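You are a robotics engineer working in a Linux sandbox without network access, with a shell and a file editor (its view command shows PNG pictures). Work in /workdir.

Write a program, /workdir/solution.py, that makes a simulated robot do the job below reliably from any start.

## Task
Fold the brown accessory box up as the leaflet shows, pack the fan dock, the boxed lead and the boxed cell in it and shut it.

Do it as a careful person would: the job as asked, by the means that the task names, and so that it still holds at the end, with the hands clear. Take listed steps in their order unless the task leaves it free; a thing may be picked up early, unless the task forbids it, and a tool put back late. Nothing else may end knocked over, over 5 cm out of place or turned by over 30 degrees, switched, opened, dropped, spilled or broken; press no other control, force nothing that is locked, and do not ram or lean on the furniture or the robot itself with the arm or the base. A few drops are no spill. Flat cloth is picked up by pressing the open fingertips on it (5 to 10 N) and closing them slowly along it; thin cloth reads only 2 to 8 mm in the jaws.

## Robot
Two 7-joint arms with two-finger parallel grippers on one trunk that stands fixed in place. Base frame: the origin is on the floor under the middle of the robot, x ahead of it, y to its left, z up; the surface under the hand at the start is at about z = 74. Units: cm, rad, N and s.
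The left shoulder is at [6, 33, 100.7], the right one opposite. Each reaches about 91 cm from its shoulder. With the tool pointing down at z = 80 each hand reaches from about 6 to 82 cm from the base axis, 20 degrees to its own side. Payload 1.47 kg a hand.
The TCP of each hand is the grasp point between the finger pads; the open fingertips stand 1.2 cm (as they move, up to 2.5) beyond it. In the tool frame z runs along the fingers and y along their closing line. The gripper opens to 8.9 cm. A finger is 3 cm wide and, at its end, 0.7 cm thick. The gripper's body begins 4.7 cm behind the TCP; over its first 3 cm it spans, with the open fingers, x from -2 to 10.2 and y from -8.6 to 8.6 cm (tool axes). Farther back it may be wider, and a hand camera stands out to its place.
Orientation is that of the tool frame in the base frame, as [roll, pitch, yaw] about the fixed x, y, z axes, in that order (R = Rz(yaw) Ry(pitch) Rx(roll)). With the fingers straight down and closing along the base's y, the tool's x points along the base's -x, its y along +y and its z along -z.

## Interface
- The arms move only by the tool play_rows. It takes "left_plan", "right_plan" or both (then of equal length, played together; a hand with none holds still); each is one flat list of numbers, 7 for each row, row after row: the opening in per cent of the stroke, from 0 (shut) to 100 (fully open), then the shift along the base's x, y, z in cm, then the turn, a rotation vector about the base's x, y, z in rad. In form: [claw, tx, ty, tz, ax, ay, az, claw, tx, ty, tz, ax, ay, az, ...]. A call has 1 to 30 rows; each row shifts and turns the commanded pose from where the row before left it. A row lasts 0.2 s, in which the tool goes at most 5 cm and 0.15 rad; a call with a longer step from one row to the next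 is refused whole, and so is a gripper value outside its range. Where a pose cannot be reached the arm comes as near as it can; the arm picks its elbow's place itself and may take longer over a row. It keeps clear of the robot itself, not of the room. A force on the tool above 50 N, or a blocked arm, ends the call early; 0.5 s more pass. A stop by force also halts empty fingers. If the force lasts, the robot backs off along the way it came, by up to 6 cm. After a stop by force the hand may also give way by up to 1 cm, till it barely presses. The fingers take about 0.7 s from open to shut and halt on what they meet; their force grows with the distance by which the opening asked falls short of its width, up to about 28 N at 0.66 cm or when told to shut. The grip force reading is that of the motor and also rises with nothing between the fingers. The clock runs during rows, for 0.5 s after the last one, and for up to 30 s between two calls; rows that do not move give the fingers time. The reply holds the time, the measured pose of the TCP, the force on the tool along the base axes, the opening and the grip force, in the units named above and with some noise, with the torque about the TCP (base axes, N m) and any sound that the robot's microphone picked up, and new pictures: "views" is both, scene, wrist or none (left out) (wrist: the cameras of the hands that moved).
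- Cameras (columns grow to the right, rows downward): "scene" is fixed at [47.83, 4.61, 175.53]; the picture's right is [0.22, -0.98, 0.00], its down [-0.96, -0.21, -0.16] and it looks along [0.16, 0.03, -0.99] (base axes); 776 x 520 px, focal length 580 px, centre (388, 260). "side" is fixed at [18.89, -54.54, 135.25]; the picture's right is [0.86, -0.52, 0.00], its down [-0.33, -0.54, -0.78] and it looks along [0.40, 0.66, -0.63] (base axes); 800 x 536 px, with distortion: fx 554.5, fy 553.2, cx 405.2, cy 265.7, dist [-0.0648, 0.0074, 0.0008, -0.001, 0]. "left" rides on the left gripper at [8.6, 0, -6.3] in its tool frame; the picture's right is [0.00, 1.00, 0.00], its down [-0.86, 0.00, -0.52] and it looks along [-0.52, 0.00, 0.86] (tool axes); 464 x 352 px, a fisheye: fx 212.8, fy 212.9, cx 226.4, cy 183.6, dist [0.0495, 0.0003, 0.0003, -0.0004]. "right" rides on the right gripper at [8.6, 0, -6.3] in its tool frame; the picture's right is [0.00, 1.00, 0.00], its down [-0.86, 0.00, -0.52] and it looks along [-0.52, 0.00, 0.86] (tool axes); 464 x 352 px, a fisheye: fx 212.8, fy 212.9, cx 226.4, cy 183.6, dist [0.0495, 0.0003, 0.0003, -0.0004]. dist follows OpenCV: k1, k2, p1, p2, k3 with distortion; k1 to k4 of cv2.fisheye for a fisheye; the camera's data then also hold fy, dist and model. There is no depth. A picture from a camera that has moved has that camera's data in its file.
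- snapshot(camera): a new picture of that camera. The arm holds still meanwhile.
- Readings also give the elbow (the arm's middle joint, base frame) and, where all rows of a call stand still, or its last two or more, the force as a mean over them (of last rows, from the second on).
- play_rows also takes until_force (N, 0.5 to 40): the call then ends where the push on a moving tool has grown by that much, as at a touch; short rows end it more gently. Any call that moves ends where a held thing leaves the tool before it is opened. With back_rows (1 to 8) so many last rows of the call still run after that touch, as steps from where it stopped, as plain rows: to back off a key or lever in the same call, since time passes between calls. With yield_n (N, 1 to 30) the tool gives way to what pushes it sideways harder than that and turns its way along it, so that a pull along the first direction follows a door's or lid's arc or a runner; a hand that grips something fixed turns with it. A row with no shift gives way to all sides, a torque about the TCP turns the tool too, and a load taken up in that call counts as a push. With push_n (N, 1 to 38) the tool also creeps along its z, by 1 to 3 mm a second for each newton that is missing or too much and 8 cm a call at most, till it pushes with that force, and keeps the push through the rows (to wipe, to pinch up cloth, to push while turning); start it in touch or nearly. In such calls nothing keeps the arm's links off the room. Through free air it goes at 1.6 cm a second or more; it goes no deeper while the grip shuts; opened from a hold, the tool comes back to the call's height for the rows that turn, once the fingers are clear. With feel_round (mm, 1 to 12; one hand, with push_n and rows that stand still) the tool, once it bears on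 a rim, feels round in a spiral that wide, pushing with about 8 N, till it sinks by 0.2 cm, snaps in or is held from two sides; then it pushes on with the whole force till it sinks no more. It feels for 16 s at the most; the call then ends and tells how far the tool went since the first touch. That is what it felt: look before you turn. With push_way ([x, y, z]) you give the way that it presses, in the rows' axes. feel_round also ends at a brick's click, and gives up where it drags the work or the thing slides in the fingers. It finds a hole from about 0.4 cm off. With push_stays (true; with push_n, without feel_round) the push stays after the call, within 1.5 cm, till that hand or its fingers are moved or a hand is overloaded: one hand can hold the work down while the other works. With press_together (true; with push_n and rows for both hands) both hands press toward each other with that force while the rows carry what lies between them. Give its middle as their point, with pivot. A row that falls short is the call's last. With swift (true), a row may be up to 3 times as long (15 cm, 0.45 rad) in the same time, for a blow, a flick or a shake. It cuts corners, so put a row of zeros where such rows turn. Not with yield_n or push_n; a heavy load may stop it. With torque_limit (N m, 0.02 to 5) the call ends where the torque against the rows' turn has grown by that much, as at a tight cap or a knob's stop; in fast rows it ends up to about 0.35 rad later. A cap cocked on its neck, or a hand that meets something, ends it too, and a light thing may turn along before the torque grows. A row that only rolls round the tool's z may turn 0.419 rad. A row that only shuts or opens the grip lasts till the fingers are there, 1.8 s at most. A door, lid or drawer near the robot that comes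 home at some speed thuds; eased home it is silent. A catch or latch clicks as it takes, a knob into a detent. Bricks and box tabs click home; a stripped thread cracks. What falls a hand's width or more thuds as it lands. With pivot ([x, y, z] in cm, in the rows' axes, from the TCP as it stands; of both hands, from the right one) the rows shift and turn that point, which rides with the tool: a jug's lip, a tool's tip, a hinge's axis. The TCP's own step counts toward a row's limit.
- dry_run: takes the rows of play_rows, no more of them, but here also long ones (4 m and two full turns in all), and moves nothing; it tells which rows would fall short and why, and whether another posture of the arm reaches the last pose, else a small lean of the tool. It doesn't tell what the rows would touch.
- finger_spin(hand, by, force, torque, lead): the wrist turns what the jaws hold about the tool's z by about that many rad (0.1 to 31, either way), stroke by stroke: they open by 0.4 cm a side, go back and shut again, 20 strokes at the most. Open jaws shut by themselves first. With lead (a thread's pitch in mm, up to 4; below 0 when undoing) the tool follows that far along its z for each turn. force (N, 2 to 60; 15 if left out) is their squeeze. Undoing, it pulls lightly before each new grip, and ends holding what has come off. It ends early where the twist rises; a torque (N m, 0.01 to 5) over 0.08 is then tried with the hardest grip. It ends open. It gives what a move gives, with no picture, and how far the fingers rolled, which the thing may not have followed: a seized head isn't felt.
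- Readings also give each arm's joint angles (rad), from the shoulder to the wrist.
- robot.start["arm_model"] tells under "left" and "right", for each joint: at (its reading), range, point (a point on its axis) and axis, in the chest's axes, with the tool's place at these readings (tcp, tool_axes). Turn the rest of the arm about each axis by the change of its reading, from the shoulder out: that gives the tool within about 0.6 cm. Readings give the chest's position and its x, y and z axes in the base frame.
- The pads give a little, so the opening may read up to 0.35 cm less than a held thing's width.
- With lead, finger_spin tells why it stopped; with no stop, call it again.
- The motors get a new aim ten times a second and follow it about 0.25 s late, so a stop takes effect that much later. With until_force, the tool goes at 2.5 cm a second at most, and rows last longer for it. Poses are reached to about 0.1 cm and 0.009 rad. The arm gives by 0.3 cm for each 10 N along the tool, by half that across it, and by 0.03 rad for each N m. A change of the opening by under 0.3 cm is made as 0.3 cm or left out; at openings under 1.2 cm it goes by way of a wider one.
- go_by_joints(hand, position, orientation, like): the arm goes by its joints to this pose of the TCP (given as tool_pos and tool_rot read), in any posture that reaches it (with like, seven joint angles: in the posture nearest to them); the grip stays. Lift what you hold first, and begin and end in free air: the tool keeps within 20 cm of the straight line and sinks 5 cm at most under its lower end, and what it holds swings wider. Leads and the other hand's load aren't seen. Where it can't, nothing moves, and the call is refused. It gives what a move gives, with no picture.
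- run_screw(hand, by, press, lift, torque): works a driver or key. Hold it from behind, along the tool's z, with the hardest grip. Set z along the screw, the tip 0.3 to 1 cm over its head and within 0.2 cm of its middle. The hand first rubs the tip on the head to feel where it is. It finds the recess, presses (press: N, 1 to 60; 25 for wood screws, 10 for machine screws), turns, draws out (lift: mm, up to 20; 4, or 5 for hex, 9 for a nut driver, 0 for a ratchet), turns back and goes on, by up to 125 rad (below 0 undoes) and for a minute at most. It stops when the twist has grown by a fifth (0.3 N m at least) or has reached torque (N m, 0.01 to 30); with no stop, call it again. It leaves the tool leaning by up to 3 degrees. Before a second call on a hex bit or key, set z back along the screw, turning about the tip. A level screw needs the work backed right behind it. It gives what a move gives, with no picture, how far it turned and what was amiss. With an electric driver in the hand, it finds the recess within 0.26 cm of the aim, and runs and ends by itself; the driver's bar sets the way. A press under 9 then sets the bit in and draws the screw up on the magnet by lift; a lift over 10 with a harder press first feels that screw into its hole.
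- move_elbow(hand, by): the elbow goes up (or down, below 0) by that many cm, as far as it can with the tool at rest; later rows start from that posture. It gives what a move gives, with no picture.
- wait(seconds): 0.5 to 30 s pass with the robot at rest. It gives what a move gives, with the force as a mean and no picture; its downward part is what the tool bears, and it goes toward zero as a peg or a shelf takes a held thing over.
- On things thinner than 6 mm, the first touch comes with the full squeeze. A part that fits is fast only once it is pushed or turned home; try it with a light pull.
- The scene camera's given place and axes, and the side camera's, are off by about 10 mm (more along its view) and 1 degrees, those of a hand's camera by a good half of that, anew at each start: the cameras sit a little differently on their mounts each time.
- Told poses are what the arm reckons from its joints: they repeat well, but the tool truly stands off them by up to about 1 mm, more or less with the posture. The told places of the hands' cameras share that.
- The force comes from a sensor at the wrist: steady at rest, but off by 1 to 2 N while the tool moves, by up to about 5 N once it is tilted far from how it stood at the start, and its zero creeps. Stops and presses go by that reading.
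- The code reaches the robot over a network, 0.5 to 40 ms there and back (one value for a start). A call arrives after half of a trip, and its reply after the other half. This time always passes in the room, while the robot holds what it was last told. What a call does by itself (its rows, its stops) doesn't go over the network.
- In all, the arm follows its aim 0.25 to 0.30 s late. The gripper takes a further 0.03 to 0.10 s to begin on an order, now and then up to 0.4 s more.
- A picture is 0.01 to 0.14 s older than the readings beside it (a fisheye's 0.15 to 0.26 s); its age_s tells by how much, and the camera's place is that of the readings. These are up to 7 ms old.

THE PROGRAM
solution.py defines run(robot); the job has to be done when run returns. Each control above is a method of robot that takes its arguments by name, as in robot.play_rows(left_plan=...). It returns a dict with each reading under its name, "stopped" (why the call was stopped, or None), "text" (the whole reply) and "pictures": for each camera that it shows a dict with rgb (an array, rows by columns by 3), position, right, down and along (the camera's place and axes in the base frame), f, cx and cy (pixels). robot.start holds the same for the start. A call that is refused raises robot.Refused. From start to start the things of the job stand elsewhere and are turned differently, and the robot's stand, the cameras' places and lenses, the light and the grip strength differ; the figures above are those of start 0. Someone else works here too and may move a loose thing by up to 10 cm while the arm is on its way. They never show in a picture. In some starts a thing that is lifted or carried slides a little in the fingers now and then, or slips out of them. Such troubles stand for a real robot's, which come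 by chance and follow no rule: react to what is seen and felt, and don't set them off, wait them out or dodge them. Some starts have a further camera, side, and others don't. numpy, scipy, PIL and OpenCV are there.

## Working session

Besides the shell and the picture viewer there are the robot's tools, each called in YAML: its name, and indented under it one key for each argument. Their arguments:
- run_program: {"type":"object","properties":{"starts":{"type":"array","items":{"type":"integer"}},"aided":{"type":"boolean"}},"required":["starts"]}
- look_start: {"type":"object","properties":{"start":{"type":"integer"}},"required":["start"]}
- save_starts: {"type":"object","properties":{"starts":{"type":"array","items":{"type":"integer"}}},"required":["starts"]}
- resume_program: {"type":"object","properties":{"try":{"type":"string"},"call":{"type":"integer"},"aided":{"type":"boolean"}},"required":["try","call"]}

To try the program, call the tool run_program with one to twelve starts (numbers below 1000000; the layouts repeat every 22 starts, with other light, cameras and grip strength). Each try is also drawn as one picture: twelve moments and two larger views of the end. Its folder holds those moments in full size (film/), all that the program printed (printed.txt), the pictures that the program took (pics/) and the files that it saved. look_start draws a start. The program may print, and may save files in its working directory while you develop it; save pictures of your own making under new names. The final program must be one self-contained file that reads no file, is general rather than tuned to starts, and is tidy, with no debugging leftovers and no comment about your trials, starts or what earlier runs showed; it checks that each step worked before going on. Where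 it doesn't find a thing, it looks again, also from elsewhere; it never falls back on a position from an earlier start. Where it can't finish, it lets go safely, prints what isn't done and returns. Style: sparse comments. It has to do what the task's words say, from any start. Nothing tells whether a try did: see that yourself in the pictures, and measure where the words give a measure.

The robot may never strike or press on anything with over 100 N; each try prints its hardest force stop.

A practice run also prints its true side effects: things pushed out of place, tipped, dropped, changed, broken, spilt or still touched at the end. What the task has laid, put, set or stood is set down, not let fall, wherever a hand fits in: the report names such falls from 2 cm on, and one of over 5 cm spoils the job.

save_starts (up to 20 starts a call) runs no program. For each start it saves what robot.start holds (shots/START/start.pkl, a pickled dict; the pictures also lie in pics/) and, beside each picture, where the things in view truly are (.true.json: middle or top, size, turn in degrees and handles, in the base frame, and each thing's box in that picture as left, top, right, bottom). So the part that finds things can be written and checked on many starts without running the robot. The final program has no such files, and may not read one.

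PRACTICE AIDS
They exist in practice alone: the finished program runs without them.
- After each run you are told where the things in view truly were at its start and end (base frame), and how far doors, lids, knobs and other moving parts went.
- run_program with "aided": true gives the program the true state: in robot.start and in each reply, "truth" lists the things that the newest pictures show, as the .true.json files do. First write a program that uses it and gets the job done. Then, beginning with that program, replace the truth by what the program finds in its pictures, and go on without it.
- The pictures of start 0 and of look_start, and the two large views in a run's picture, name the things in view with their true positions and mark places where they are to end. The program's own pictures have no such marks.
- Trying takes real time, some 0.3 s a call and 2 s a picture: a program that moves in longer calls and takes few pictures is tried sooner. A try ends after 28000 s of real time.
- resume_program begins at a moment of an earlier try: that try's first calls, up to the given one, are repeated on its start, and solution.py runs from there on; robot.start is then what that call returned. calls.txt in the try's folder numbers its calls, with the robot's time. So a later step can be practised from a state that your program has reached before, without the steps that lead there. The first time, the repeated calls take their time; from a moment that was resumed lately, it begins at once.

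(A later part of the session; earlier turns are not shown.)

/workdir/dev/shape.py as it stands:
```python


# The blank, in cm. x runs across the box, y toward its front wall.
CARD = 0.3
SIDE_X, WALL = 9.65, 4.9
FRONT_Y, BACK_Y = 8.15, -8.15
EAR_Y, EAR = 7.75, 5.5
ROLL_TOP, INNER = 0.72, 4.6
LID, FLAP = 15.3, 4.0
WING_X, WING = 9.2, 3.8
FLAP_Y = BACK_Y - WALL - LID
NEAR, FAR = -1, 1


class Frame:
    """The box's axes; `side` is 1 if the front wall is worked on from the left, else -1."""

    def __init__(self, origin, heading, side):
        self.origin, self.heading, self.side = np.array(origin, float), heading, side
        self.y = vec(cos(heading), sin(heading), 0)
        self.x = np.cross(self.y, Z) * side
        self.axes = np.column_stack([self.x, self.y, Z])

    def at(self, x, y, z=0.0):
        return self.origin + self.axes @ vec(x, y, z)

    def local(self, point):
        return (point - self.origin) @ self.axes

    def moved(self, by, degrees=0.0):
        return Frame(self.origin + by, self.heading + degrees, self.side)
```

```bash
cd /workdir && cat dev/mk.sh && cat dev/core.py
```

```text
#!/bin/bash
cd /workdir; cat dev/core.py dev/shape.py dev/fold.py dev/aid.py "$1" > solution.py; python3 -c "import ast;ast.parse(open('solution.py').read())"
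import re
from collections import namedtuple

import cv2
import numpy as np
from scipy.spatial.transform import Rotation

HANDS = ("left", "right")
STROKE = 8.87
FINGER = 0.7
X, Y, Z = np.eye(3)


class Failed(Exception):
    pass


def vec(*v):
    return np.array(v, float)


def unit(v):
    return v / np.linalg.norm(v)


def turn(axis, degrees):
    return Rotation.from_rotvec(np.radians(degrees) * np.asarray(axis, float)).as_matrix()


def rotvec(R):
    return Rotation.from_matrix(R).as_rotvec()


def sin(degrees):
    return np.sin(np.radians(degrees))


def cos(degrees):
    return np.cos(np.radians(degrees))


def tip_reach(width):
    """How far the fingertips stand beyond the TCP at this opening."""
    return np.sqrt(5.5 ** 2 - (width / 2 - 0.89) ** 2) - 2.99


def attitude(camera, lean=0.0, toward=X):
    """Fingers down, the wrist leaning `toward`, the hand camera on the side `camera`."""
    R = np.column_stack([camera, np.cross(-Z, camera), -Z])
    return turn(unit(np.cross(Z, toward)), lean) @ R


class Pose:
    """A hand's pose, given by the point midway between its fingertips."""

    def __init__(self, tip, R, width=0.0):
        self.tip, self.R, self.width = np.array(tip, float), R, width

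    @property
    def tcp(self):
        return self.tip - self.R[:, 2] * tip_reach(self.width)

    def shifted(self, by):
        return Pose(self.tip + by, self.R, self.width)

    def opened(self, width):
        return Pose(self.tip, self.R, width)


class Chain:
    """Kinematics of one arm."""

    def __init__(self, model, chest):
        self.at, self.range = np.array(model["at"]), np.array(model["range"])
        self.points = np.array(model["point"]) + chest
        self.axes = np.array([unit(np.array(a)) for a in model["axis"]])
        self.tcp = np.array(model["tcp"]) + chest
        self.R = Rotation.from_matrix(np.array(model["tool_axes"]).T).as_matrix()

    def forward(self, q):
        R, t, points, axes = np.eye(3), np.zeros(3), [], []
        steps = Rotation.from_rotvec(self.axes * (q - self.at)[:, None]).as_matrix()
        for point, axis, step in zip(self.points, self.axes, steps):
            points.append(R @ point + t)
            axes.append(R @ axis)
            t, R = t + R @ (point - step @ point), R @ step
        return R @ self.tcp + t, R @ self.R, np.array(points), np.array(axes)

    def solve(self, pose):
        """Joint angles with the elbow up and out, or None if out of reach."""
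        q, free = vec(0.4, 0.3, 0.15, 1.6, 0, 1.2, 0), [0, 1, 3, 4, 5, 6]
        for _ in range(80):
            p, R, points, axes = self.forward(q)
            miss = np.r_[pose.tcp - p, 30 * rotvec(pose.R @ R.T)]
            if np.linalg.norm(miss) < 0.05:
                q[6] = (q[6] + np.pi) % (2 * np.pi) - np.pi
                return q
            J = np.vstack([np.cross(axes, p - points).T, 30 * axes.T])[:, free]
            step = np.linalg.solve(J.T @ J + np.eye(6), J.T @ miss)
            q[free] += step * min(1, 0.5 / np.abs(step).max())
        return None


class Arms:
    """Plays poses on the robot and keeps track of what was commanded."""

    def __init__(self, robot):
        self.robot, self.reply, self.clicks = robot, robot.start, 0
        chest = np.array(robot.start["chest position"])
        self.chain = {h: Chain(robot.start["arm_model"][h], chest) for h in HANDS}
        self.aim = {}
        for h in HANDS:
            self.aim[h] = self.pose(h, self.width(h) if self.width(h) > 0.2 else 0.0)

    def width(self, hand):
        return min(STROKE, max(0.0, self.reply[hand + "_grip_width"]))

    def force(self, hand):
        return np.array(self.reply[hand + "_contact_force"])

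    def joints(self, hand):
        return np.array(self.reply[hand + "_joint angles"])

    def pose(self, hand, width=None):
        """The measured pose."""
        width = self.aim[hand].width if width is None else width
        R = Rotation.from_euler("xyz", self.reply[hand + "_tool_rot"]).as_matrix()
        return Pose(self.reply[hand + "_tool_pos"] + R[:, 2] * tip_reach(width), R, width)

    def rows(self, hand, poses, step, swing):
        last, out = self.aim[hand], []
        for pose in poses:
            spin = rotvec(pose.R @ last.R.T)
            way = max(np.linalg.norm(pose.tip - last.tip), np.linalg.norm(pose.tcp - last.tcp))
            n = max(1, int(np.ceil(max(way / step, np.linalg.norm(spin) / swing) - 1e-6)))
            for k in np.arange(1, n + 1) / n:
                R = Rotation.from_rotvec(spin * k).as_matrix() @ last.R
                out.append(Pose(last.tip + k * (pose.tip - last.tip), R, last.width + k * (pose.width - last.width)))
            last = pose
        return out

    def play(self, paths, step=3.5, swing=0.14, carrying=False, **options):
        """Runs each hand through its poses; False if the robot stopped on the way."""
        rows = {h: self.rows(h, path, step, swing) for h, path in paths.items()}
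        first, count = 0, max(len(r) for r in rows.values())
        while first < count:
            plans = {h + "_plan": [] for h in rows}
            for h, r in rows.items():
                for i in range(first, min(count, first + 30)):
                    pose, last = r[min(i, len(r) - 1)], self.aim[h]
                    row = [min(100, 100 * pose.width / STROKE), *(pose.tcp - last.tcp), *rotvec(pose.R @ last.R.T)]
                    plans[h + "_plan"] += [float(v) for v in row]
                    self.aim[h] = pose
            self.reply = self.robot.play_rows(**plans, **options)
            self.clicks += sum(line.count("click") for line in self.reply["text"].split("\n") if line.startswith("heard"))
            stopped = self.reply["stopped"]
            if stopped or "push_n" in options:
                for h in rows:
                    self.aim[h] = self.pose(h)
            if not stopped:
                first += 30
                continue
            released = re.search(r"row (\d+).*left the tool", stopped)
            if carrying or not released:
                return False
            done = min(first + int(released[1]), count - 1)
            rest = {h: r[min(done, len(r) - 1):] for h, r in rows.items()}
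            return self.play(rest, step, swing, **options)
        return True

    def move(self, hand, *poses, **options):
        return self.play({hand: poses}, **options)

    def shift(self, hand, by, **options):
        return self.move(hand, self.aim[hand].shifted(by), **options)

    def grip(self, hand, width):
        aim = self.aim[hand]
        pose = Pose(aim.tcp + aim.R[:, 2] * tip_reach(width), aim.R, width)
        self.move(hand, pose, pose)

    def wait(self, seconds):
        self.reply = self.robot.wait(seconds=seconds)

    def reaches(self, hand, *poses):
        for pose in poses:
            q = self.chain[hand].solve(pose)
            if q is None or abs(q[6]) > 2.9:
                return False
        return True

    def swing_to(self, hand, pose):
        """Goes to a pose in free air, ending in the preferred posture."""
        q = self.chain[hand].solve(pose)
        if q is None:
            raise Failed("a place is out of the %s hand's reach" % hand)
        if abs(pose.width - self.aim[hand].width) > 0.05:
            self.grip(hand, pose.width)
        try:
            self.reply = self.robot.go_by_joints(
                hand=hand, position=pose.tcp.tolist(),
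                orientation=Rotation.from_matrix(pose.R).as_euler("xyz").tolist(), like=q.tolist())
            self.aim[hand] = self.pose(hand)
        except self.robot.Refused:
            self.move(hand, pose, until_force=25)
        now = self.pose(hand)
        if np.linalg.norm(now.tip - pose.tip) > 1.5 or np.linalg.norm(rotvec(now.R @ pose.R.T)) > 0.1:
            raise Failed("the %s hand did not get to its place" % hand)
```

```bash
cd /workdir && cat dev/shape.py && cat dev/fold.py
```

```text
# The blank, in cm. x runs across the box, y toward its front wall.
CARD = 0.3
SIDE_X, WALL = 9.65, 4.9
FRONT_Y, BACK_Y = 8.15, -8.15
EAR_Y, EAR = 7.75, 5.5
ROLL_TOP, INNER = 0.72, 4.6
LID, FLAP = 15.3, 4.0
WING_X, WING = 9.2, 3.8
FLAP_Y = BACK_Y - WALL - LID
NEAR, FAR = -1, 1


class Frame:
    """The box's axes; `side` is 1 if the front wall is worked on from the left, else -1."""

    def __init__(self, origin, heading, side):
        self.origin, self.heading, self.side = np.array(origin, float), heading, side
        self.y = vec(cos(heading), sin(heading), 0)
        self.x = np.cross(self.y, Z) * side
        self.axes = np.column_stack([self.x, self.y, Z])

    def at(self, x, y, z=0.0):
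        return self.origin + self.axes @ vec(x, y, z)

    def local(self, point):
        return (point - self.origin) @ self.axes

    def moved(self, by, degrees=0.0):
        return Frame(self.origin + by, self.heading + degrees, self.side)


Panel = namedtuple("Panel", "name x y out length camera")


class Job:
    def __init__(self, robot):
        self.arms = Arms(robot)
        self.table = 74.0
        self.box, self.angles, self.holding = None, {}, {}

    @property
    def front(self):
        return HANDS[self.box.side < 0]

    @property
    def back(self):
        return HANDS[self.box.side > 0]

    def outward(self, hand):
        return self.box.y if hand == self.front else -self.box.y

    def rise(self, hand, height=14.0):
        self.holding.pop(hand, None)
        aim = self.arms.aim[hand]
        if aim.tip[2] < self.table + height - 0.5:
            self.arms.shift(hand, Z * (self.table + height - aim.tip[2]))

    def travel(self, hand, pose, height=14.0):
        """Goes over everything to a point straight above the pose."""
        self.rise(hand, height)
        self.arms.swing_to(hand, pose.shifted(Z * max(0, self.table + height - pose.tip[2])))

    def park(self, hand):
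        side = Y if hand == "left" else -Y
        self.travel(hand, Pose(vec(42, 0, self.table + 22) + 36 * side, attitude(side)), 22)

    def make_way(self, hand, pose):
        other = HANDS[hand == "left"]
        if np.linalg.norm((self.arms.aim[other].tip - pose.tip)[:2]) < 24:
            self.park(other)

    def press(self, hand, pose, force):
        """Comes down on the box and keeps pressing it onto the table."""
        self.make_way(hand, pose)
        self.travel(hand, pose)
        self.arms.move(hand, pose.shifted(5 * Z))
        if not self.arms.move(hand, pose.shifted(0.6 * Z), until_force=12):
            self.rise(hand)
            return False
        self.arms.move(hand, *[pose] * 7, push_n=force, push_stays=True, push_way=[0, 0, -1])
        slack = self.arms.aim[hand].shifted(self.arms.force(hand) * vec(1, 1, 0) / 20)
        self.arms.move(hand, *[slack] * 5, step=0.4, push_n=force, push_stays=True, push_way=[0, 0, -1])
        log("   hold", self.arms.force(hand), self.box.local(self.arms.pose(hand).tip))
        return True

    def hold(self, hand, x, y, z=CARD, force=35.0):
        """Makes sure that the hand pins the box at this place of it."""
        for _ in range(4):
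            if self.holding.get(hand) == (x, y):
                if np.linalg.norm((self.box.local(self.arms.pose(hand).tip) - (x, y, 0))[:2]) < (0.5 if z > 1 else 1.5):
                    return
            for lean in (20, 28, 36):
                pose = Pose(self.box.at(x, y, z + 1.5 * sin(lean) * (z < 1) + 0.3), attitude(self.outward(hand), lean, self.outward(hand)))
                if self.arms.reaches(hand, pose, pose.shifted(14 * Z)):
                    break
            if self.press(hand, pose, force):
                self.holding[hand] = (x, y)
            self.locate()
        raise Failed("the box could not be held down")

    def finger(self, panel, d, z):
        """An upright finger whose inner face is d outside the panel's crease."""
        box = self.box
        return Pose(box.at(panel.x, panel.y, z) + box.axes @ panel.out * (d + FINGER), attitude(box.axes @ panel.camera))

    def pad(self, panel, d, z, lean=5.0, width=5.0):
        """Open jaws with the end of the outer finger's pad d outside the panel's crease."""
        box = self.box
        out = box.axes @ panel.out
        tip = box.at(panel.x, panel.y, z) + out * d + (Z * sin(lean) - out * cos(lean)) * width / 2
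        return Pose(tip, attitude(box.axes @ panel.camera, lean, out), width)

    def catch_edge(self, hand, panel, push):
        """Sets a pad on the table against a flat panel's edge; returns the table's height and the give, or None."""
        arms, length, out = self.arms, panel.length, self.box.axes @ panel.out

        def felt():
            tip = arms.pose(hand).tip - self.pad(panel, 0, 0).tip
            force = arms.force(hand) - free
            return tip @ out, tip[2], force @ out, force[2]

        for gap in (1.2, 0.4):
            arms.move(hand, self.pad(panel, length + gap, 3.0))
            if not arms.move(hand, self.pad(panel, length + gap, 0.7), until_force=10):
                return None
            free = arms.force(hand)
            on_table = not arms.move(hand, self.pad(panel, length + gap, -0.5), step=0.12, until_force=4)
            if on_table:
                break
        floor = felt()[1] if on_table else -0.2
        log("   floor %.2f" % floor, on_table, end="")
        if floor > 0.22:
            return None
        d, z = length - 0.3, floor - 0.2
        arms.move(hand, self.pad(panel, length + gap - 0.1, z))
        for _ in range(6):
            arms.move(hand, self.pad(panel, d, z), step=0.35)
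            edge, _, against, up = felt()
            log(" (%.2f %.0f %.0f)" % (edge - length, against, up), end="")
            missing = push + 0.3 * up * on_table - against
            if missing < 1.5 and (up > 1.0 or not on_table):
                self.box = self.box.moved(out * (edge - length))
                return floor, edge - d
            d -= np.clip(missing / 13, 0, 0.6)
            z -= np.clip((4 - up) / 25, -0.15, 0.2) * on_table

    def prise(self, hand, panel, push, angle=58.0):
        """Lifts a flat panel by the friction of a finger pad on its edge, far enough to break its crease."""
        caught = self.catch_edge(hand, panel, push)
        if not caught:
            return False
        (floor, give), length, path = caught, panel.length, []
        for a in np.arange(0.0, angle + 0.1, 12.5 / length):
            r = length - give * np.interp(a, [20, 60], [1, 0.6])
            path.append(self.pad(panel, r * cos(a), floor + r * sin(a) + np.interp(a * length, [0, 30], [-0.15, 0.1]) * cos(a)))
        self.arms.move(hand, *path)
        log("   top", self.arms.force(hand), end="")
        note("prised")
        high = (length + 0.6) * sin(angle)
        self.arms.move(hand, self.pad(panel, (length + 0.8) * cos(angle), high), self.pad(panel, length + 1.5, high),
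                       self.finger(panel, length + 1.5, high), step=1.2)
        return True

    def sweep(self, hand, panel, angle, dwell=0.0, inset=(0.5, 0.35, 0.9), below=(0.4, 0.55, 0.0)):
        """Takes a raised panel on with the face of an upright finger and bends it over to the angle."""
        arms, length = self.arms, panel.length
        arms.move(hand, self.finger(panel, length + 1.5, 4.0), self.finger(panel, length + 1.5, 0.3))
        path = []
        for a in np.append(np.arange(10.0, angle, 5.0), angle):
            r = length - np.interp(a, [20, 60, 90], inset)
            z = r * sin(a) - np.interp(a, [20, 60, 90], below) + CARD * max(0, -cos(a))
            path.append(self.finger(panel, r * cos(a) + CARD / 2 * sin(a), max(0.3, z)))
        arms.move(hand, *path, step=0.45)
        if dwell:
            arms.wait(dwell)
        log("   swept", arms.force(hand), end="")
        note("swept")
        back = [self.finger(panel, (length + 0.8) * cos(a), (length + 0.8) * sin(a)) for a in np.arange(min(angle, 140), 89, -12.0)]
        back = back or [self.finger(panel, length, path[-1].tip[2] - self.table)]
        arms.move(hand, *back, self.finger(panel, length + 1.5, length + 2), step=1.5)

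    def look_at(self, hand, panel):
        self.travel(hand, self.pad(panel, panel.length + 1.2, 0))
        self.locate(panel.name)
        return self.angles[panel.name]

    def bend(self, hand, panel, holder, pin, push, angle, rest):
        """Folds a panel up and over until it stays at `rest` degrees or more."""
        for attempt in range(5):
            self.hold(holder, *pin)
            now = self.look_at(hand, panel)
            if now >= rest:
                return
            self.hold(holder, *pin)
            if now > 15 or self.prise(hand, panel, push + attempt):
                self.sweep(hand, panel, angle, 8 + 10 * attempt if now > 15 else 8)
        if self.look_at(hand, panel) < rest - 8:
            raise Failed("the %s does not stay up" % panel.name)

    def raise_side(self, sign):
        panel = Panel(named("side", sign), sign * SIDE_X, 2.0, sign * X, WALL, Y)
        self.bend(self.front, panel, self.back, (-3.0 * sign, -2.0), 12, 140, 66)

    def slide(self, goal):
        """Draws the blank along the table by its raised side."""
        arms, hand = self.arms, self.front
        self.park(self.back)

        def grip(box, z, width):
            return Pose(box.at(-SIDE_X - 0.1 * width, 0, z), attitude(box.y), width)

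        for _ in range(4):
            self.travel(hand, grip(self.box, 0, 5))
            self.locate()
            box = self.box
            way, spin = goal.origin - box.origin, (goal.heading - box.heading + 180) % 360 - 180
            if np.linalg.norm(way) < 1.0 and abs(spin) < 3:
                return
            arms.move(hand, grip(box, 6.5, 5))
            if not arms.move(hand, grip(box, 2.4, 5), until_force=8):
                continue
            arms.move(hand, grip(box, 2.4, 0), grip(box, 2.4, 0), step=0.3)
            arms.move(hand, *[grip(box.moved(way * k, spin * k), 2.4, 0) for k in np.linspace(0.1, 1, 10)], step=1.0, swing=0.05)
            arms.move(hand, grip(goal, 2.4, 5), grip(goal, 2.4, 5))
        raise Failed("the blank could not be drawn into reach")

    def fold_ear(self, hand, sign, end, angle, dwell=3):
        """Turns an ear in about its upright crease."""
        arms = self.arms

        def behind(a, away=0.0):
            along, normal = vec(-sign * sin(a), end * cos(a), 0), vec(sign * cos(a), end * sin(a), 0)
            corner = vec(1.0, 1.5, 0) * np.clip(4 * normal, -1, 1)
            p = vec(sign * (SIDE_X + away), end * EAR_Y, 1.6) + 3.8 * along + CARD / 2 * normal + corner
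            return Pose(self.box.at(*p), attitude(end * self.box.y))

        self.travel(hand, behind(0, 3), 10)
        self.locate()
        arms.move(hand, behind(0, 3).shifted(4.5 * Z))
        if not arms.move(hand, behind(0, 3), until_force=8):
            raise Failed("no room beside an ear")
        free = arms.force(hand)
        arms.move(hand, *[behind(a) for a in np.append(np.arange(0, angle, 7.5), angle)], step=0.8)
        arms.wait(dwell)
        log("   ear", arms.force(hand) - free, end="")
        note("ear held")
        arms.move(hand, *[behind(a) for a in np.arange(angle - 15, 44, -15)], step=2)
        self.rise(hand, 10)

    def fold_ears(self):
        self.park(self.back)
        self.hold(self.front, 0, 2, force=15)
        for sign in (FAR, NEAR):
            self.fold_ear(self.back, sign, -1, 166, 6)
        self.park(self.front)
        self.hold(self.back, 0, -3.5)
        for sign in (FAR, NEAR):
            self.fold_ear(self.front, sign, 1, 142)

    def astride(self, inner, outer):
        """The jaws across the front wall, their pads' ends at these (distance inside the crease, height)."""
        box = self.box
        inner, outer = (box.at(0, FRONT_Y - s, z) for s, z in (inner, outer))
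        lean = np.degrees(np.arctan2((inner - outer)[2], (outer - inner) @ box.y))
        return Pose((inner + outer) / 2, attitude(box.x, lean, box.y), np.linalg.norm(inner - outer))

    def on_strip(self, wall, top, width=0.0):
        """The jaws over the inner wall and the wall top, with the front wall and the wall top at these angles."""
        box, slope = self.box, wall + top
        along, normal = box.y * cos(slope) + Z * sin(slope), Z * cos(slope) - box.y * sin(slope)
        crease = box.at(0, FRONT_Y + WALL * cos(wall), CARD / 2 + WALL * sin(wall))
        return Pose(crease + 0.25 * along + max(0, width - CARD) / 2 * normal, attitude(box.x, 90 - slope, box.y), width)

    def roll_front(self):
        arms, hand = self.arms, self.front
        wall = Panel("front wall", 0, FRONT_Y, Y, WALL + ROLL_TOP + INNER, X)
        self.hold(self.back, 0, -3.5)
        self.look_at(hand, wall)
        floor, give = self.catch_edge(hand, wall, 7)
        path = []
        for a in np.r_[0:6:1.2, 6:46:3.0]:
            r = wall.length - give - np.interp(a, [0, 15, 25, 45], [0, 0.3, 0.8, 2.5])
            z = floor + r * sin(a) + np.interp(a, [0, 3], [-0.15, 0.05])
            path.append(self.pad(wall, r * cos(a), z, np.interp(a, [4, 22], [5, 45])))
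        for k in range(0, len(path), 4):
            arms.move(hand, *path[k:k + 4])
            log(arms.force(hand), end="")
            note("lift", [self.back])
        arms.move(hand, self.on_strip(45, 0, 5), step=0.6)
        note("deep", [self.back])
        arms.move(hand, self.on_strip(45, 0), self.on_strip(45, 0), step=0.3)
        log(arms.width(hand), arms.force(hand), end="")
        note("clamped", [self.back])
        for top in range(15, 91, 15):
            arms.move(hand, self.on_strip(45 - top * 0.28, top), step=0.4, swing=0.07)
            log(top, arms.width(hand), arms.force(hand), end="")
            note("bent", [self.back])
        arms.wait(5)
        arms.move(hand, self.on_strip(20, 70), self.on_strip(20, 55), swing=0.07)
        arms.grip(hand, 4)
        arms.shift(hand, -7 * arms.aim[hand].R[:, 2])
        note("free")
        self.tuck()

    def tuck(self):
        arms, hand = self.arms, self.front

        def backing(s, z):
            return self.astride((s + 8.8 * cos(48), z + 8.8 * sin(48)), (s, z))

        arms.move(hand, backing(-8, 6), backing(-5.5, 2.6))
        arms.move(hand, backing(-2.6, 2.6), backing(-1.4, 3.5), backing(0.05, 3.8), step=0.5)
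        note("backed", [self.back])
        for s, z, outer in [(3.7, 8.7, 3.8), (3.7, 6.8, 3.8), (4.1, 5.2, 3.7), (4.1, 4.3, 3.5), (3.8, 3.45, 3.2), (3.3, 2.7, 2.7), (2.7, 2.0, 2.0)]:
            arms.move(hand, self.astride((s, z), (0.05, outer)), step=0.4, swing=0.07)
            log(s, z, arms.width(hand), arms.force(hand), end="")
            note("roll", [self.back])
        arms.clicks = 0
        for s, z in [(2.8, 1.2), (2.3, 1.1), (1.7, 1.35), (1.1, 1.75), (0.8, 1.9), (0.5, 1.4), (0.5, 1.0)]:
            arms.move(hand, self.astride((s, z), (0, z)), step=0.2)
            log(s, z, arms.width(hand), arms.force(hand), end="")
            note("lock", [self.back])
            if arms.clicks >= 2:
                break
        else:
            raise Failed("the inner wall's tabs did not click into their slots")
        arms.grip(hand, 3.0)
        self.rise(hand)

    def crease_lid(self):
        self.park(self.back)
        pin = (0, -15.5)
        for sign in (FAR, NEAR):
            self.bend(self.back, Panel(named("wing", sign), sign * WING_X, -22.0, sign * X, WING, -Y), self.front, pin, 17, 172, 92)
        self.bend(self.back, Panel("flap", 0, FLAP_Y, -Y, FLAP, X), self.front, pin, 18, 145, 70)

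    def hold_roll(self):
        self.hold(self.front, 0, FRONT_Y + 0.05, WALL + 0.35, 20)

    def behind_lid(self, y, z):
        """A leaning finger with the lower edge of its tip at this place."""
        box = self.box
        return Pose(box.at(0, y, z) - FINGER * sin(45) * (box.y + Z), attitude(box.x, 45, -box.y))

    def on_lid(self, rise, r=9.3):
        """The leaning finger on the lid, which stands `rise` degrees above shut."""
        off = CARD / 2 + 2 * FINGER * sin(max(0, 45 - rise))
        return self.behind_lid(BACK_Y + r * cos(rise) - off * sin(rise), 5.1 + r * sin(rise) + off * cos(rise))

    def push_lid_up(self, start):
        """Slides the leaning finger under the lid and brings the back wall upright."""
        reach = WALL + LID
        path = [self.behind_lid(BACK_Y - reach * cos(a) + 1.8, reach * sin(a) - 1.8) for a in (15, 30) if a > start]
        path += [self.behind_lid(BACK_Y - (reach - d) * cos(a) - CARD / 2 * sin(a), (reach - d) * sin(a))
                 for a, d in ((45, 2.5), (60, 3), (75, 4.5), (90, 6)) if a > start]
        return self.arms.move(self.back, *path, self.on_lid(72), step=1.2, until_force=15)

    def raise_lid(self):
        arms, hand = self.arms, self.back

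        def on_flap(a, width, depth=1.2):
            box = self.box
            along, normal = -box.y * cos(a) + Z * sin(a), box.y * sin(a) + Z * cos(a)
            return Pose(box.at(0, BACK_Y, CARD / 2) + along * (WALL + LID + 0.15) + normal * depth, attitude(box.x, a - 5, box.y), width)

        self.rise(self.front)
        self.travel(hand, on_flap(0, 3.5))
        self.hold_roll()
        arms.move(hand, on_flap(0, 3.5, 5))
        arms.move(hand, on_flap(0, 3.5), until_force=8)
        arms.move(hand, on_flap(0, 0), on_flap(0, 0))
        arms.move(hand, *[on_flap(a, 0) for a in range(5, 56, 5)], step=1.2)
        note("lifted")
        arms.move(hand, *[on_flap(a, 0) for a in range(50, 19, -5)], step=1.2)
        arms.move(hand, on_flap(20, 4), on_flap(20, 4, 5))
        note("released")
        self.travel(hand, self.behind_lid(FLAP_Y - 3.6, 1.3))
        arms.move(hand, self.behind_lid(FLAP_Y - 3.6, 1.3))
        arms.move(hand, self.behind_lid(FLAP_Y + 1.9, 1.3), step=1)
        self.push_lid_up(0)
        note("lid up")
        arms.wait(15)
        arms.move(hand, self.on_lid(90), self.behind_lid(-14, 14), self.behind_lid(-24, 14), step=1.5)
        note("lid free")

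    def shut(self):
        arms, hand = self.arms, self.back

        def guide(y, z):
            box = self.box
            return Pose(box.at(0, y + 1.5 * cos(20), z - 1.5 * sin(20)), attitude(box.y, 20, box.y))

        self.hold_roll()
        self.travel(hand, self.behind_lid(-28, 12), 26)
        arms.move(hand, self.behind_lid(-28, 12))
        self.push_lid_up(45)
        note("up")
        arms.move(hand, *[self.on_lid(e) for e in (60, 50, 40, 33)], step=0.8, until_force=15)
        note("half")
        self.holding.pop(self.front)
        arms.move(self.front, guide(6.8, 7.0), guide(9.8, 7.2), step=1)
        arms.move(hand, self.on_lid(26), self.on_lid(19), step=0.8, until_force=15)
        note("ajar")
        arms.move(self.front, guide(6.5, 7.2), step=0.5)
        arms.move(hand, self.on_lid(12), step=0.8, until_force=15)
        note("guided")
        arms.move(self.front, guide(9, 7.2), guide(14, 12), step=1)
        arms.move(hand, *[self.on_lid(e) for e in (6, 0, -3)], step=0.5, until_force=15)
        arms.wait(15)
        arms.shift(hand, 3 * Z, step=0.5)
        self.rise(hand)
        note("shut", ["left", "right", "scene"])


def named(part, sign):
    return ("near " if sign < 0 else "far ") + part
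```

```bash
cd /workdir && cat dev/aid.py && cat dev/m1.py && cat dev/m2.py && ls runs | tail -5 && ls dev
```

```text
import pickle
np.set_printoptions(precision=2, suppress=True, linewidth=200)
TRUE = {}
SHORT = {"right side": "nS", "left side": "fS", "right front ear": "nFE", "left front ear": "fFE", "right back ear": "nBE", "left back ear": "fBE",
         "front wall": "FW", "wall top": "WT", "inner wall": "IW", "back wall": "BW", "lid": "LID", "lid flap": "FL", "right lid wing": "nW", "left lid wing": "fW"}
ROBOT = [None]
LAST = {}
QUIET = False


def log(*a, **k):
    print(*a, **k)


def truth(cams=None, pics=None):
    seen = {}
    for c in cams or HANDS:
        r = ROBOT[0].snapshot(camera=c)
        if pics is not None:
            pics.update(r["pictures"])
        for t in r.get("truth") or []:
            seen[t["name"].replace("brown accessory box", "").strip() or "box"] = t
    TRUE.update(seen)
    return seen


def show(tag, s):
    b = s.get("box")
    ch = []
    for k, v in SHORT.items():
        if k in s and abs(s[k]["now"] - LAST.get(k, 0)) > 1.5:
            LAST[k] = s[k]["now"]
            ch.append("%s=%.0f" % (v, s[k]["now"]))
    pos = b and "%.1f %.1f %.0f t%.0f" % (*b["centre"][:2], b["yaw"], b["tilt"])
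    print(" [%s #%d]" % (tag, ROBOT[0].n), pos if pos != LAST.get("pos") else "", " ".join(ch))
    LAST["pos"] = pos


def note(tag, cams=None):
    show(tag, truth(cams))


def true_name(name, side):
    name = name.replace("near", "right" if side > 0 else "left").replace("far", "left" if side > 0 else "right")
    return name.replace("wing", "lid wing").replace("flap", "lid flap")


NAMES = [named(p, s) for p in ("side", "front ear", "back ear", "wing") for s in (-1, 1)] + ["front wall", "wall top", "inner wall", "back wall", "lid", "flap"]


def true_frame(s, side=None):
    b = s["box"]
    heading = b["yaw"] + 270.0
    if "right side" in s and "left side" in s:
        d = np.array(s["left side"]["pivot"]) - s["right side"]["pivot"]
        h = np.degrees(np.arctan2(d[1], d[0])) + 90
        heading += np.clip((h - heading + 180) % 360 - 180, -0.5, 0.5)
    heading = (heading + 180) % 360 - 180
    return Frame([b["centre"][0], b["centre"][1], 74.0], heading, side or (1 if heading > 0 else -1))


class Aided(Job):
    def locate(self, *names):
        pics = {}
        s = truth(None, pics)
        if "box" not in s:
            s.update(truth(["scene"]))
        self.box = true_frame(s, self.box and self.box.side)
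        self.angles = {n: TRUE.get(true_name(n, self.box.side), {"now": 0})["now"] for n in NAMES}
        QUIET or show("look", s)
        for p in pics.values():
            p["rgb"] = cv2.imencode(".png", p["rgb"])[1]
        pickle.dump(dict(pics=pics, truth=dict(TRUE), names=names, angles=self.angles, box=(self.box.origin, self.box.heading, self.box.side),
                         tips={h: (self.arms.pose(h).tcp, self.arms.pose(h).R, self.arms.width(h)) for h in HANDS}), open("look_%03d.pkl" % ROBOT[0].n, "wb"))


class Spy:
    def __init__(self, robot):
        self.r = robot
        self.n = 0
        self.start = robot.start
        self.Refused = robot.Refused
        if "arm_model" not in self.start:
            self.start["arm_model"] = MODEL

    def __getattr__(self, name):
        def call(**kw):
            self.n += 1
            try:
                rep = getattr(self.r, name)(**kw)
            except self.r.Refused as e:
                print("REFUSED", name, str(e)[:200])
                raise
            x = [l for l in rep["text"].split("\n") if not l.startswith(("left", "right", "chest", "t:", "stops so far")) and "as much as was asked" not in l and "left the tool" not in l]
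            if x and name != "snapshot":
                print("NOTE", self.n, name, [l[:150] for l in x])
            return rep
        return call


def begin(robot, cls=None):
    robot = ROBOT[0] = Spy(robot)
    job = (cls or Aided)(robot)
    job.locate()
    return job


EDGES = {(61.3,2.9):42.5,(60.5,-5.6):38,(57.3,18.5):37,(51.0,7.8):31.5,(59.5,2.6):35.5,(59.8,-8.0):39.5,(52.9,2.4):36,(65.7,1.2):41.5,(62.6,-5.9):42,(57.1,-2.6):39,(53.2,15.7):35.5,
 (51.3,11.1):31.5,(62.7,8.6):40,(52.4,8.8):39,(59.5,16.0):37.5,(50.4,3.4):28.5,(61.2,18.3):43,(56.8,-7.0):37.5,(58.1,-4.8):36.5,(46.9,7.2):31,(67.4,7.9):44.5,(56.7,4.8):38}
MODEL = {'left': {'at': [1.32732, -0.70721, -0.76376, 2.18533, -0.46653, 1.51704, -2.41554], 'range': [[-3.05433, 3.05433], [-2.02458, 2.05949], [-3.05433, 3.05433], [-0.05236, 3.15905], [-3.05433, 3.05433], [-1.65806, 3.10669], [-3.05433, 3.05433]], 'point': [[6.0, 33.0, 0.0], [6.0, 33.0, 0.0], [1.41, 51.48, 22.27], [5.63, 49.55, 24.74], [33.81, 29.21, 29.77], [33.81, 29.21, 29.77], [39.48, 24.17, 20.06]], 'axis': [[0.0, 0.0, -1.0], [0.9705, 0.2411, 0.0], [0.1567, -0.6306, -0.7602], [0.5742, 0.6844, -0.4493], [-0.7469, 0.6627, 0.0549], [0.6637, 0.748, -0.0002], [0.001, -0.0006, 1.0]], 'slides': [False, False, False, False, False, False, False], 'tcp': [39.47, 24.18, 5.08], 'tool_axes': [[-1.0, -0.0003, 0.001], [-0.0002, 1.0, 0.0006], [-0.001, 0.0006, -1.0]]}, 'right': {'at': [0.50615, -0.00646, 0.06842, 1.96262, 0.00017, 1.1849, -2.56651], 'range': [[-3.05433, 3.05433], [-2.02458, 2.05949], [-3.05433, 3.05433], [-0.05236, 3.15905], [-3.05433, 3.05433], [-1.65806, 3.10669], [-3.05433, 3.05433]], 'point': [[6.0, -33.0, 0.0], [6.0, -33.0, 0.0], [5.84, -33.09, 29.3], [10.24, -30.24, 29.33], [39.33, -11.41, 23.64], [39.33, -11.41, 23.64], [45.72, -7.28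, 13.94]], 'axis': [[0.0, 0.0, 1.0], [-0.4848, 0.8746, 0.0], [-0.0056, -0.0031, 1.0], [-0.5434, 0.8395, -0.0004], [0.778, 0.5034, -0.376], [-0.5433, 0.8395, -0.0002], [0.0005, 0.0001, -1.0]], 'slides': [False, False, False, False, False, False, False], 'tcp': [45.73, -7.28, -1.04], 'tool_axes': [[-1.0, 0.0006, -0.0005], [0.0006, 1.0, 0.0001], [0.0005, 0.0001, -1.0]]}}
def run(robot):
    j=begin(robot)
    edge=EDGES[min(EDGES,key=lambda k:np.hypot(*(j.box.origin[:2]-k)))]
    try:
        j.park('left'); j.park('right'); j.locate()
        j.raise_side(NEAR)
        x=max(48,edge+17) if edge<=37 else max(52,edge+11)
        j.slide(Frame([x,6*j.box.side,74],90*j.box.side,j.box.side))
        j.raise_side(FAR)
        j.fold_ears()
        j.roll_front()
        j.crease_lid()
        j.raise_lid()
        j.shut()
    except Failed as e:
        print("FAILED",e)
def run(robot):
    j=begin(robot); arms=j.arms; box=j.box
    j.holding[j.back]=(0,-3.5)
    try: j.roll_front()
    except Failed as e: print(e)
053_start4
054_start4
055_start4
056_start4
057_start4
aid.py
aid_old.py
core.py
e1.py
e2.py
e3.py
e4.py
e5.py
e6.py
e7.py
fold.py
fold_old.py
lib0.py
m1.py
m2.py
m3.py
mk.sh
mont.py
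ortho.py
shape.py
```

```bash
cd /workdir && cat runs/057_start4/printed.txt && ls runs/057_start4 runs/057_start4/pics | head -80
```

```text
 [look #2] 53.0 6.6 -179 t0 nS=79 fS=77 nFE=76 fFE=76 nBE=91 fBE=92
 [look #6]  
   floor -0.02 True (-0.04 4 4) (-0.10 8 4)[1.1 8.5 0.1] [lift #14]  FW=2 WT=2
[-1.3  8.5  1.2] [lift #16]  FW=5 WT=6 IW=6
[-4.1 12.   3.9] [lift #18]  WT=16 IW=14
[-0.4  4.5  0.4] [lift #20]  FW=14 WT=37
[-1.1  4.5  0.6] [lift #22] 53.1 6.6 -179 t0 WT=53
 [deep #24]  FW=0 WT=93
1.04 [-5.2  0.  18.6] [clamped #26]  WT=97 IW=11
15 0.81 [-5.9 -4.7 22.3] [bent #28]  IW=13
30 0.73 [-7.  -3.7 25.3] [bent #30]  WT=94
45 0.65 [-8.4 -2.1 26.5] [bent #32]  WT=92
60 0.52 [-3.9  3.1 20.7] [bent #34]  WT=89 IW=10
75 0.31 [-0.7  3.8 14.9] [bent #36]  WT=92
90 0.31 [ 0.5 -1.  15. ] [bent #38]  WT=98 IW=12
 [free #44]  WT=56 IW=4
 [backed #47]  nFE=88 fFE=88 FW=5 WT=133 IW=11
3.7 8.7 6.16 [-0.3  0.6  2.1] [roll #49]  nFE=84 fFE=84 FW=-0 WT=131
3.7 6.8 4.76 [-0.3  1.2  1.9] [roll #51]  nFE=82 fFE=82 WT=127
4.1 5.2 4.45 [-0.7  1.   1.5] [roll #53]  WT=124 IW=10
4.1 4.3 4.16 [-0.7  1.2  1.4] [roll #55]  nFE=80 fFE=80
3.8 3.45 3.72 [-0.5  0.6  2.2] [roll #57]  
3.3 2.7 3.25 [-1.5 -1.8  5.1] [roll #59]  nFE=82 fFE=82 WT=129
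2.7 2.0 2.65 [-0.1 -1.2  3.8] [roll #61]  nFE=88 fFE=88 WT=138
2.8 1.2 2.68 [ 0.2 -1.1  3.6] [lock #63]  nFE=93 fFE=93 WT=147
2.3 1.1 2.31 [ 0.3 -1.6  2.8] [lock #65]  
1.7 1.35 1.72 [ 0.9 -1.4  2.5] [lock #67]  
1.1 1.75 1.12 [ 0.4 -1.3  2.8] [lock #69]  nFE=90 fFE=90 WT=142
0.8 1.9 0.88 [ 1.  -1.4  2.9] [lock #71]  
0.5 1.4 0.68 [-0.7 -2.6  4.2] [lock #73]  nFE=92 fFE=92 WT=146
0.5 1.0 0.68 [ 0.3 -3.8  4.5] [lock #75]  nFE=94 fFE=94 WT=150
the inner wall's tabs did not click into their slots
runs/057_start4:
calls.txt
film
film.png
look_002.pkl
look_006.pkl
pics
printed.txt
solution.py

runs/057_start4/pics:
216_right.json
216_right.png
217_left.json
217_left.png
218_right.json
218_right.png
221_left.json
221_left.png
222_right.json
222_right.png
230_right.json
230_right.png
232_right.json
232_right.png
234_right.json
234_right.png
237_right.json
237_right.png
239_right.json
239_right.png
241_right.json
241_right.png
243_right.json
243_right.png
245_right.json
245_right.png
247_right.json
247_right.png
249_right.json
249_right.png
251_right.json
251_right.png
253_right.json
253_right.png
255_right.json
255_right.png
261_left.json
261_left.png
262_right.json
262_right.png
265_right.json
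265_right.png
267_right.json
267_right.png
269_right.json
269_right.png
271_right.json
271_right.png
273_right.json
273_right.png
276_right.json
276_right.png
278_right.json
278_right.png
280_right.json
280_right.png
282_right.json
282_right.png
284_right.json
284_right.png
286_right.json
286_right.png
288_right.json
288_right.png
290_right.json
290_right.png
292_right.json
292_right.png
294_right.json
```

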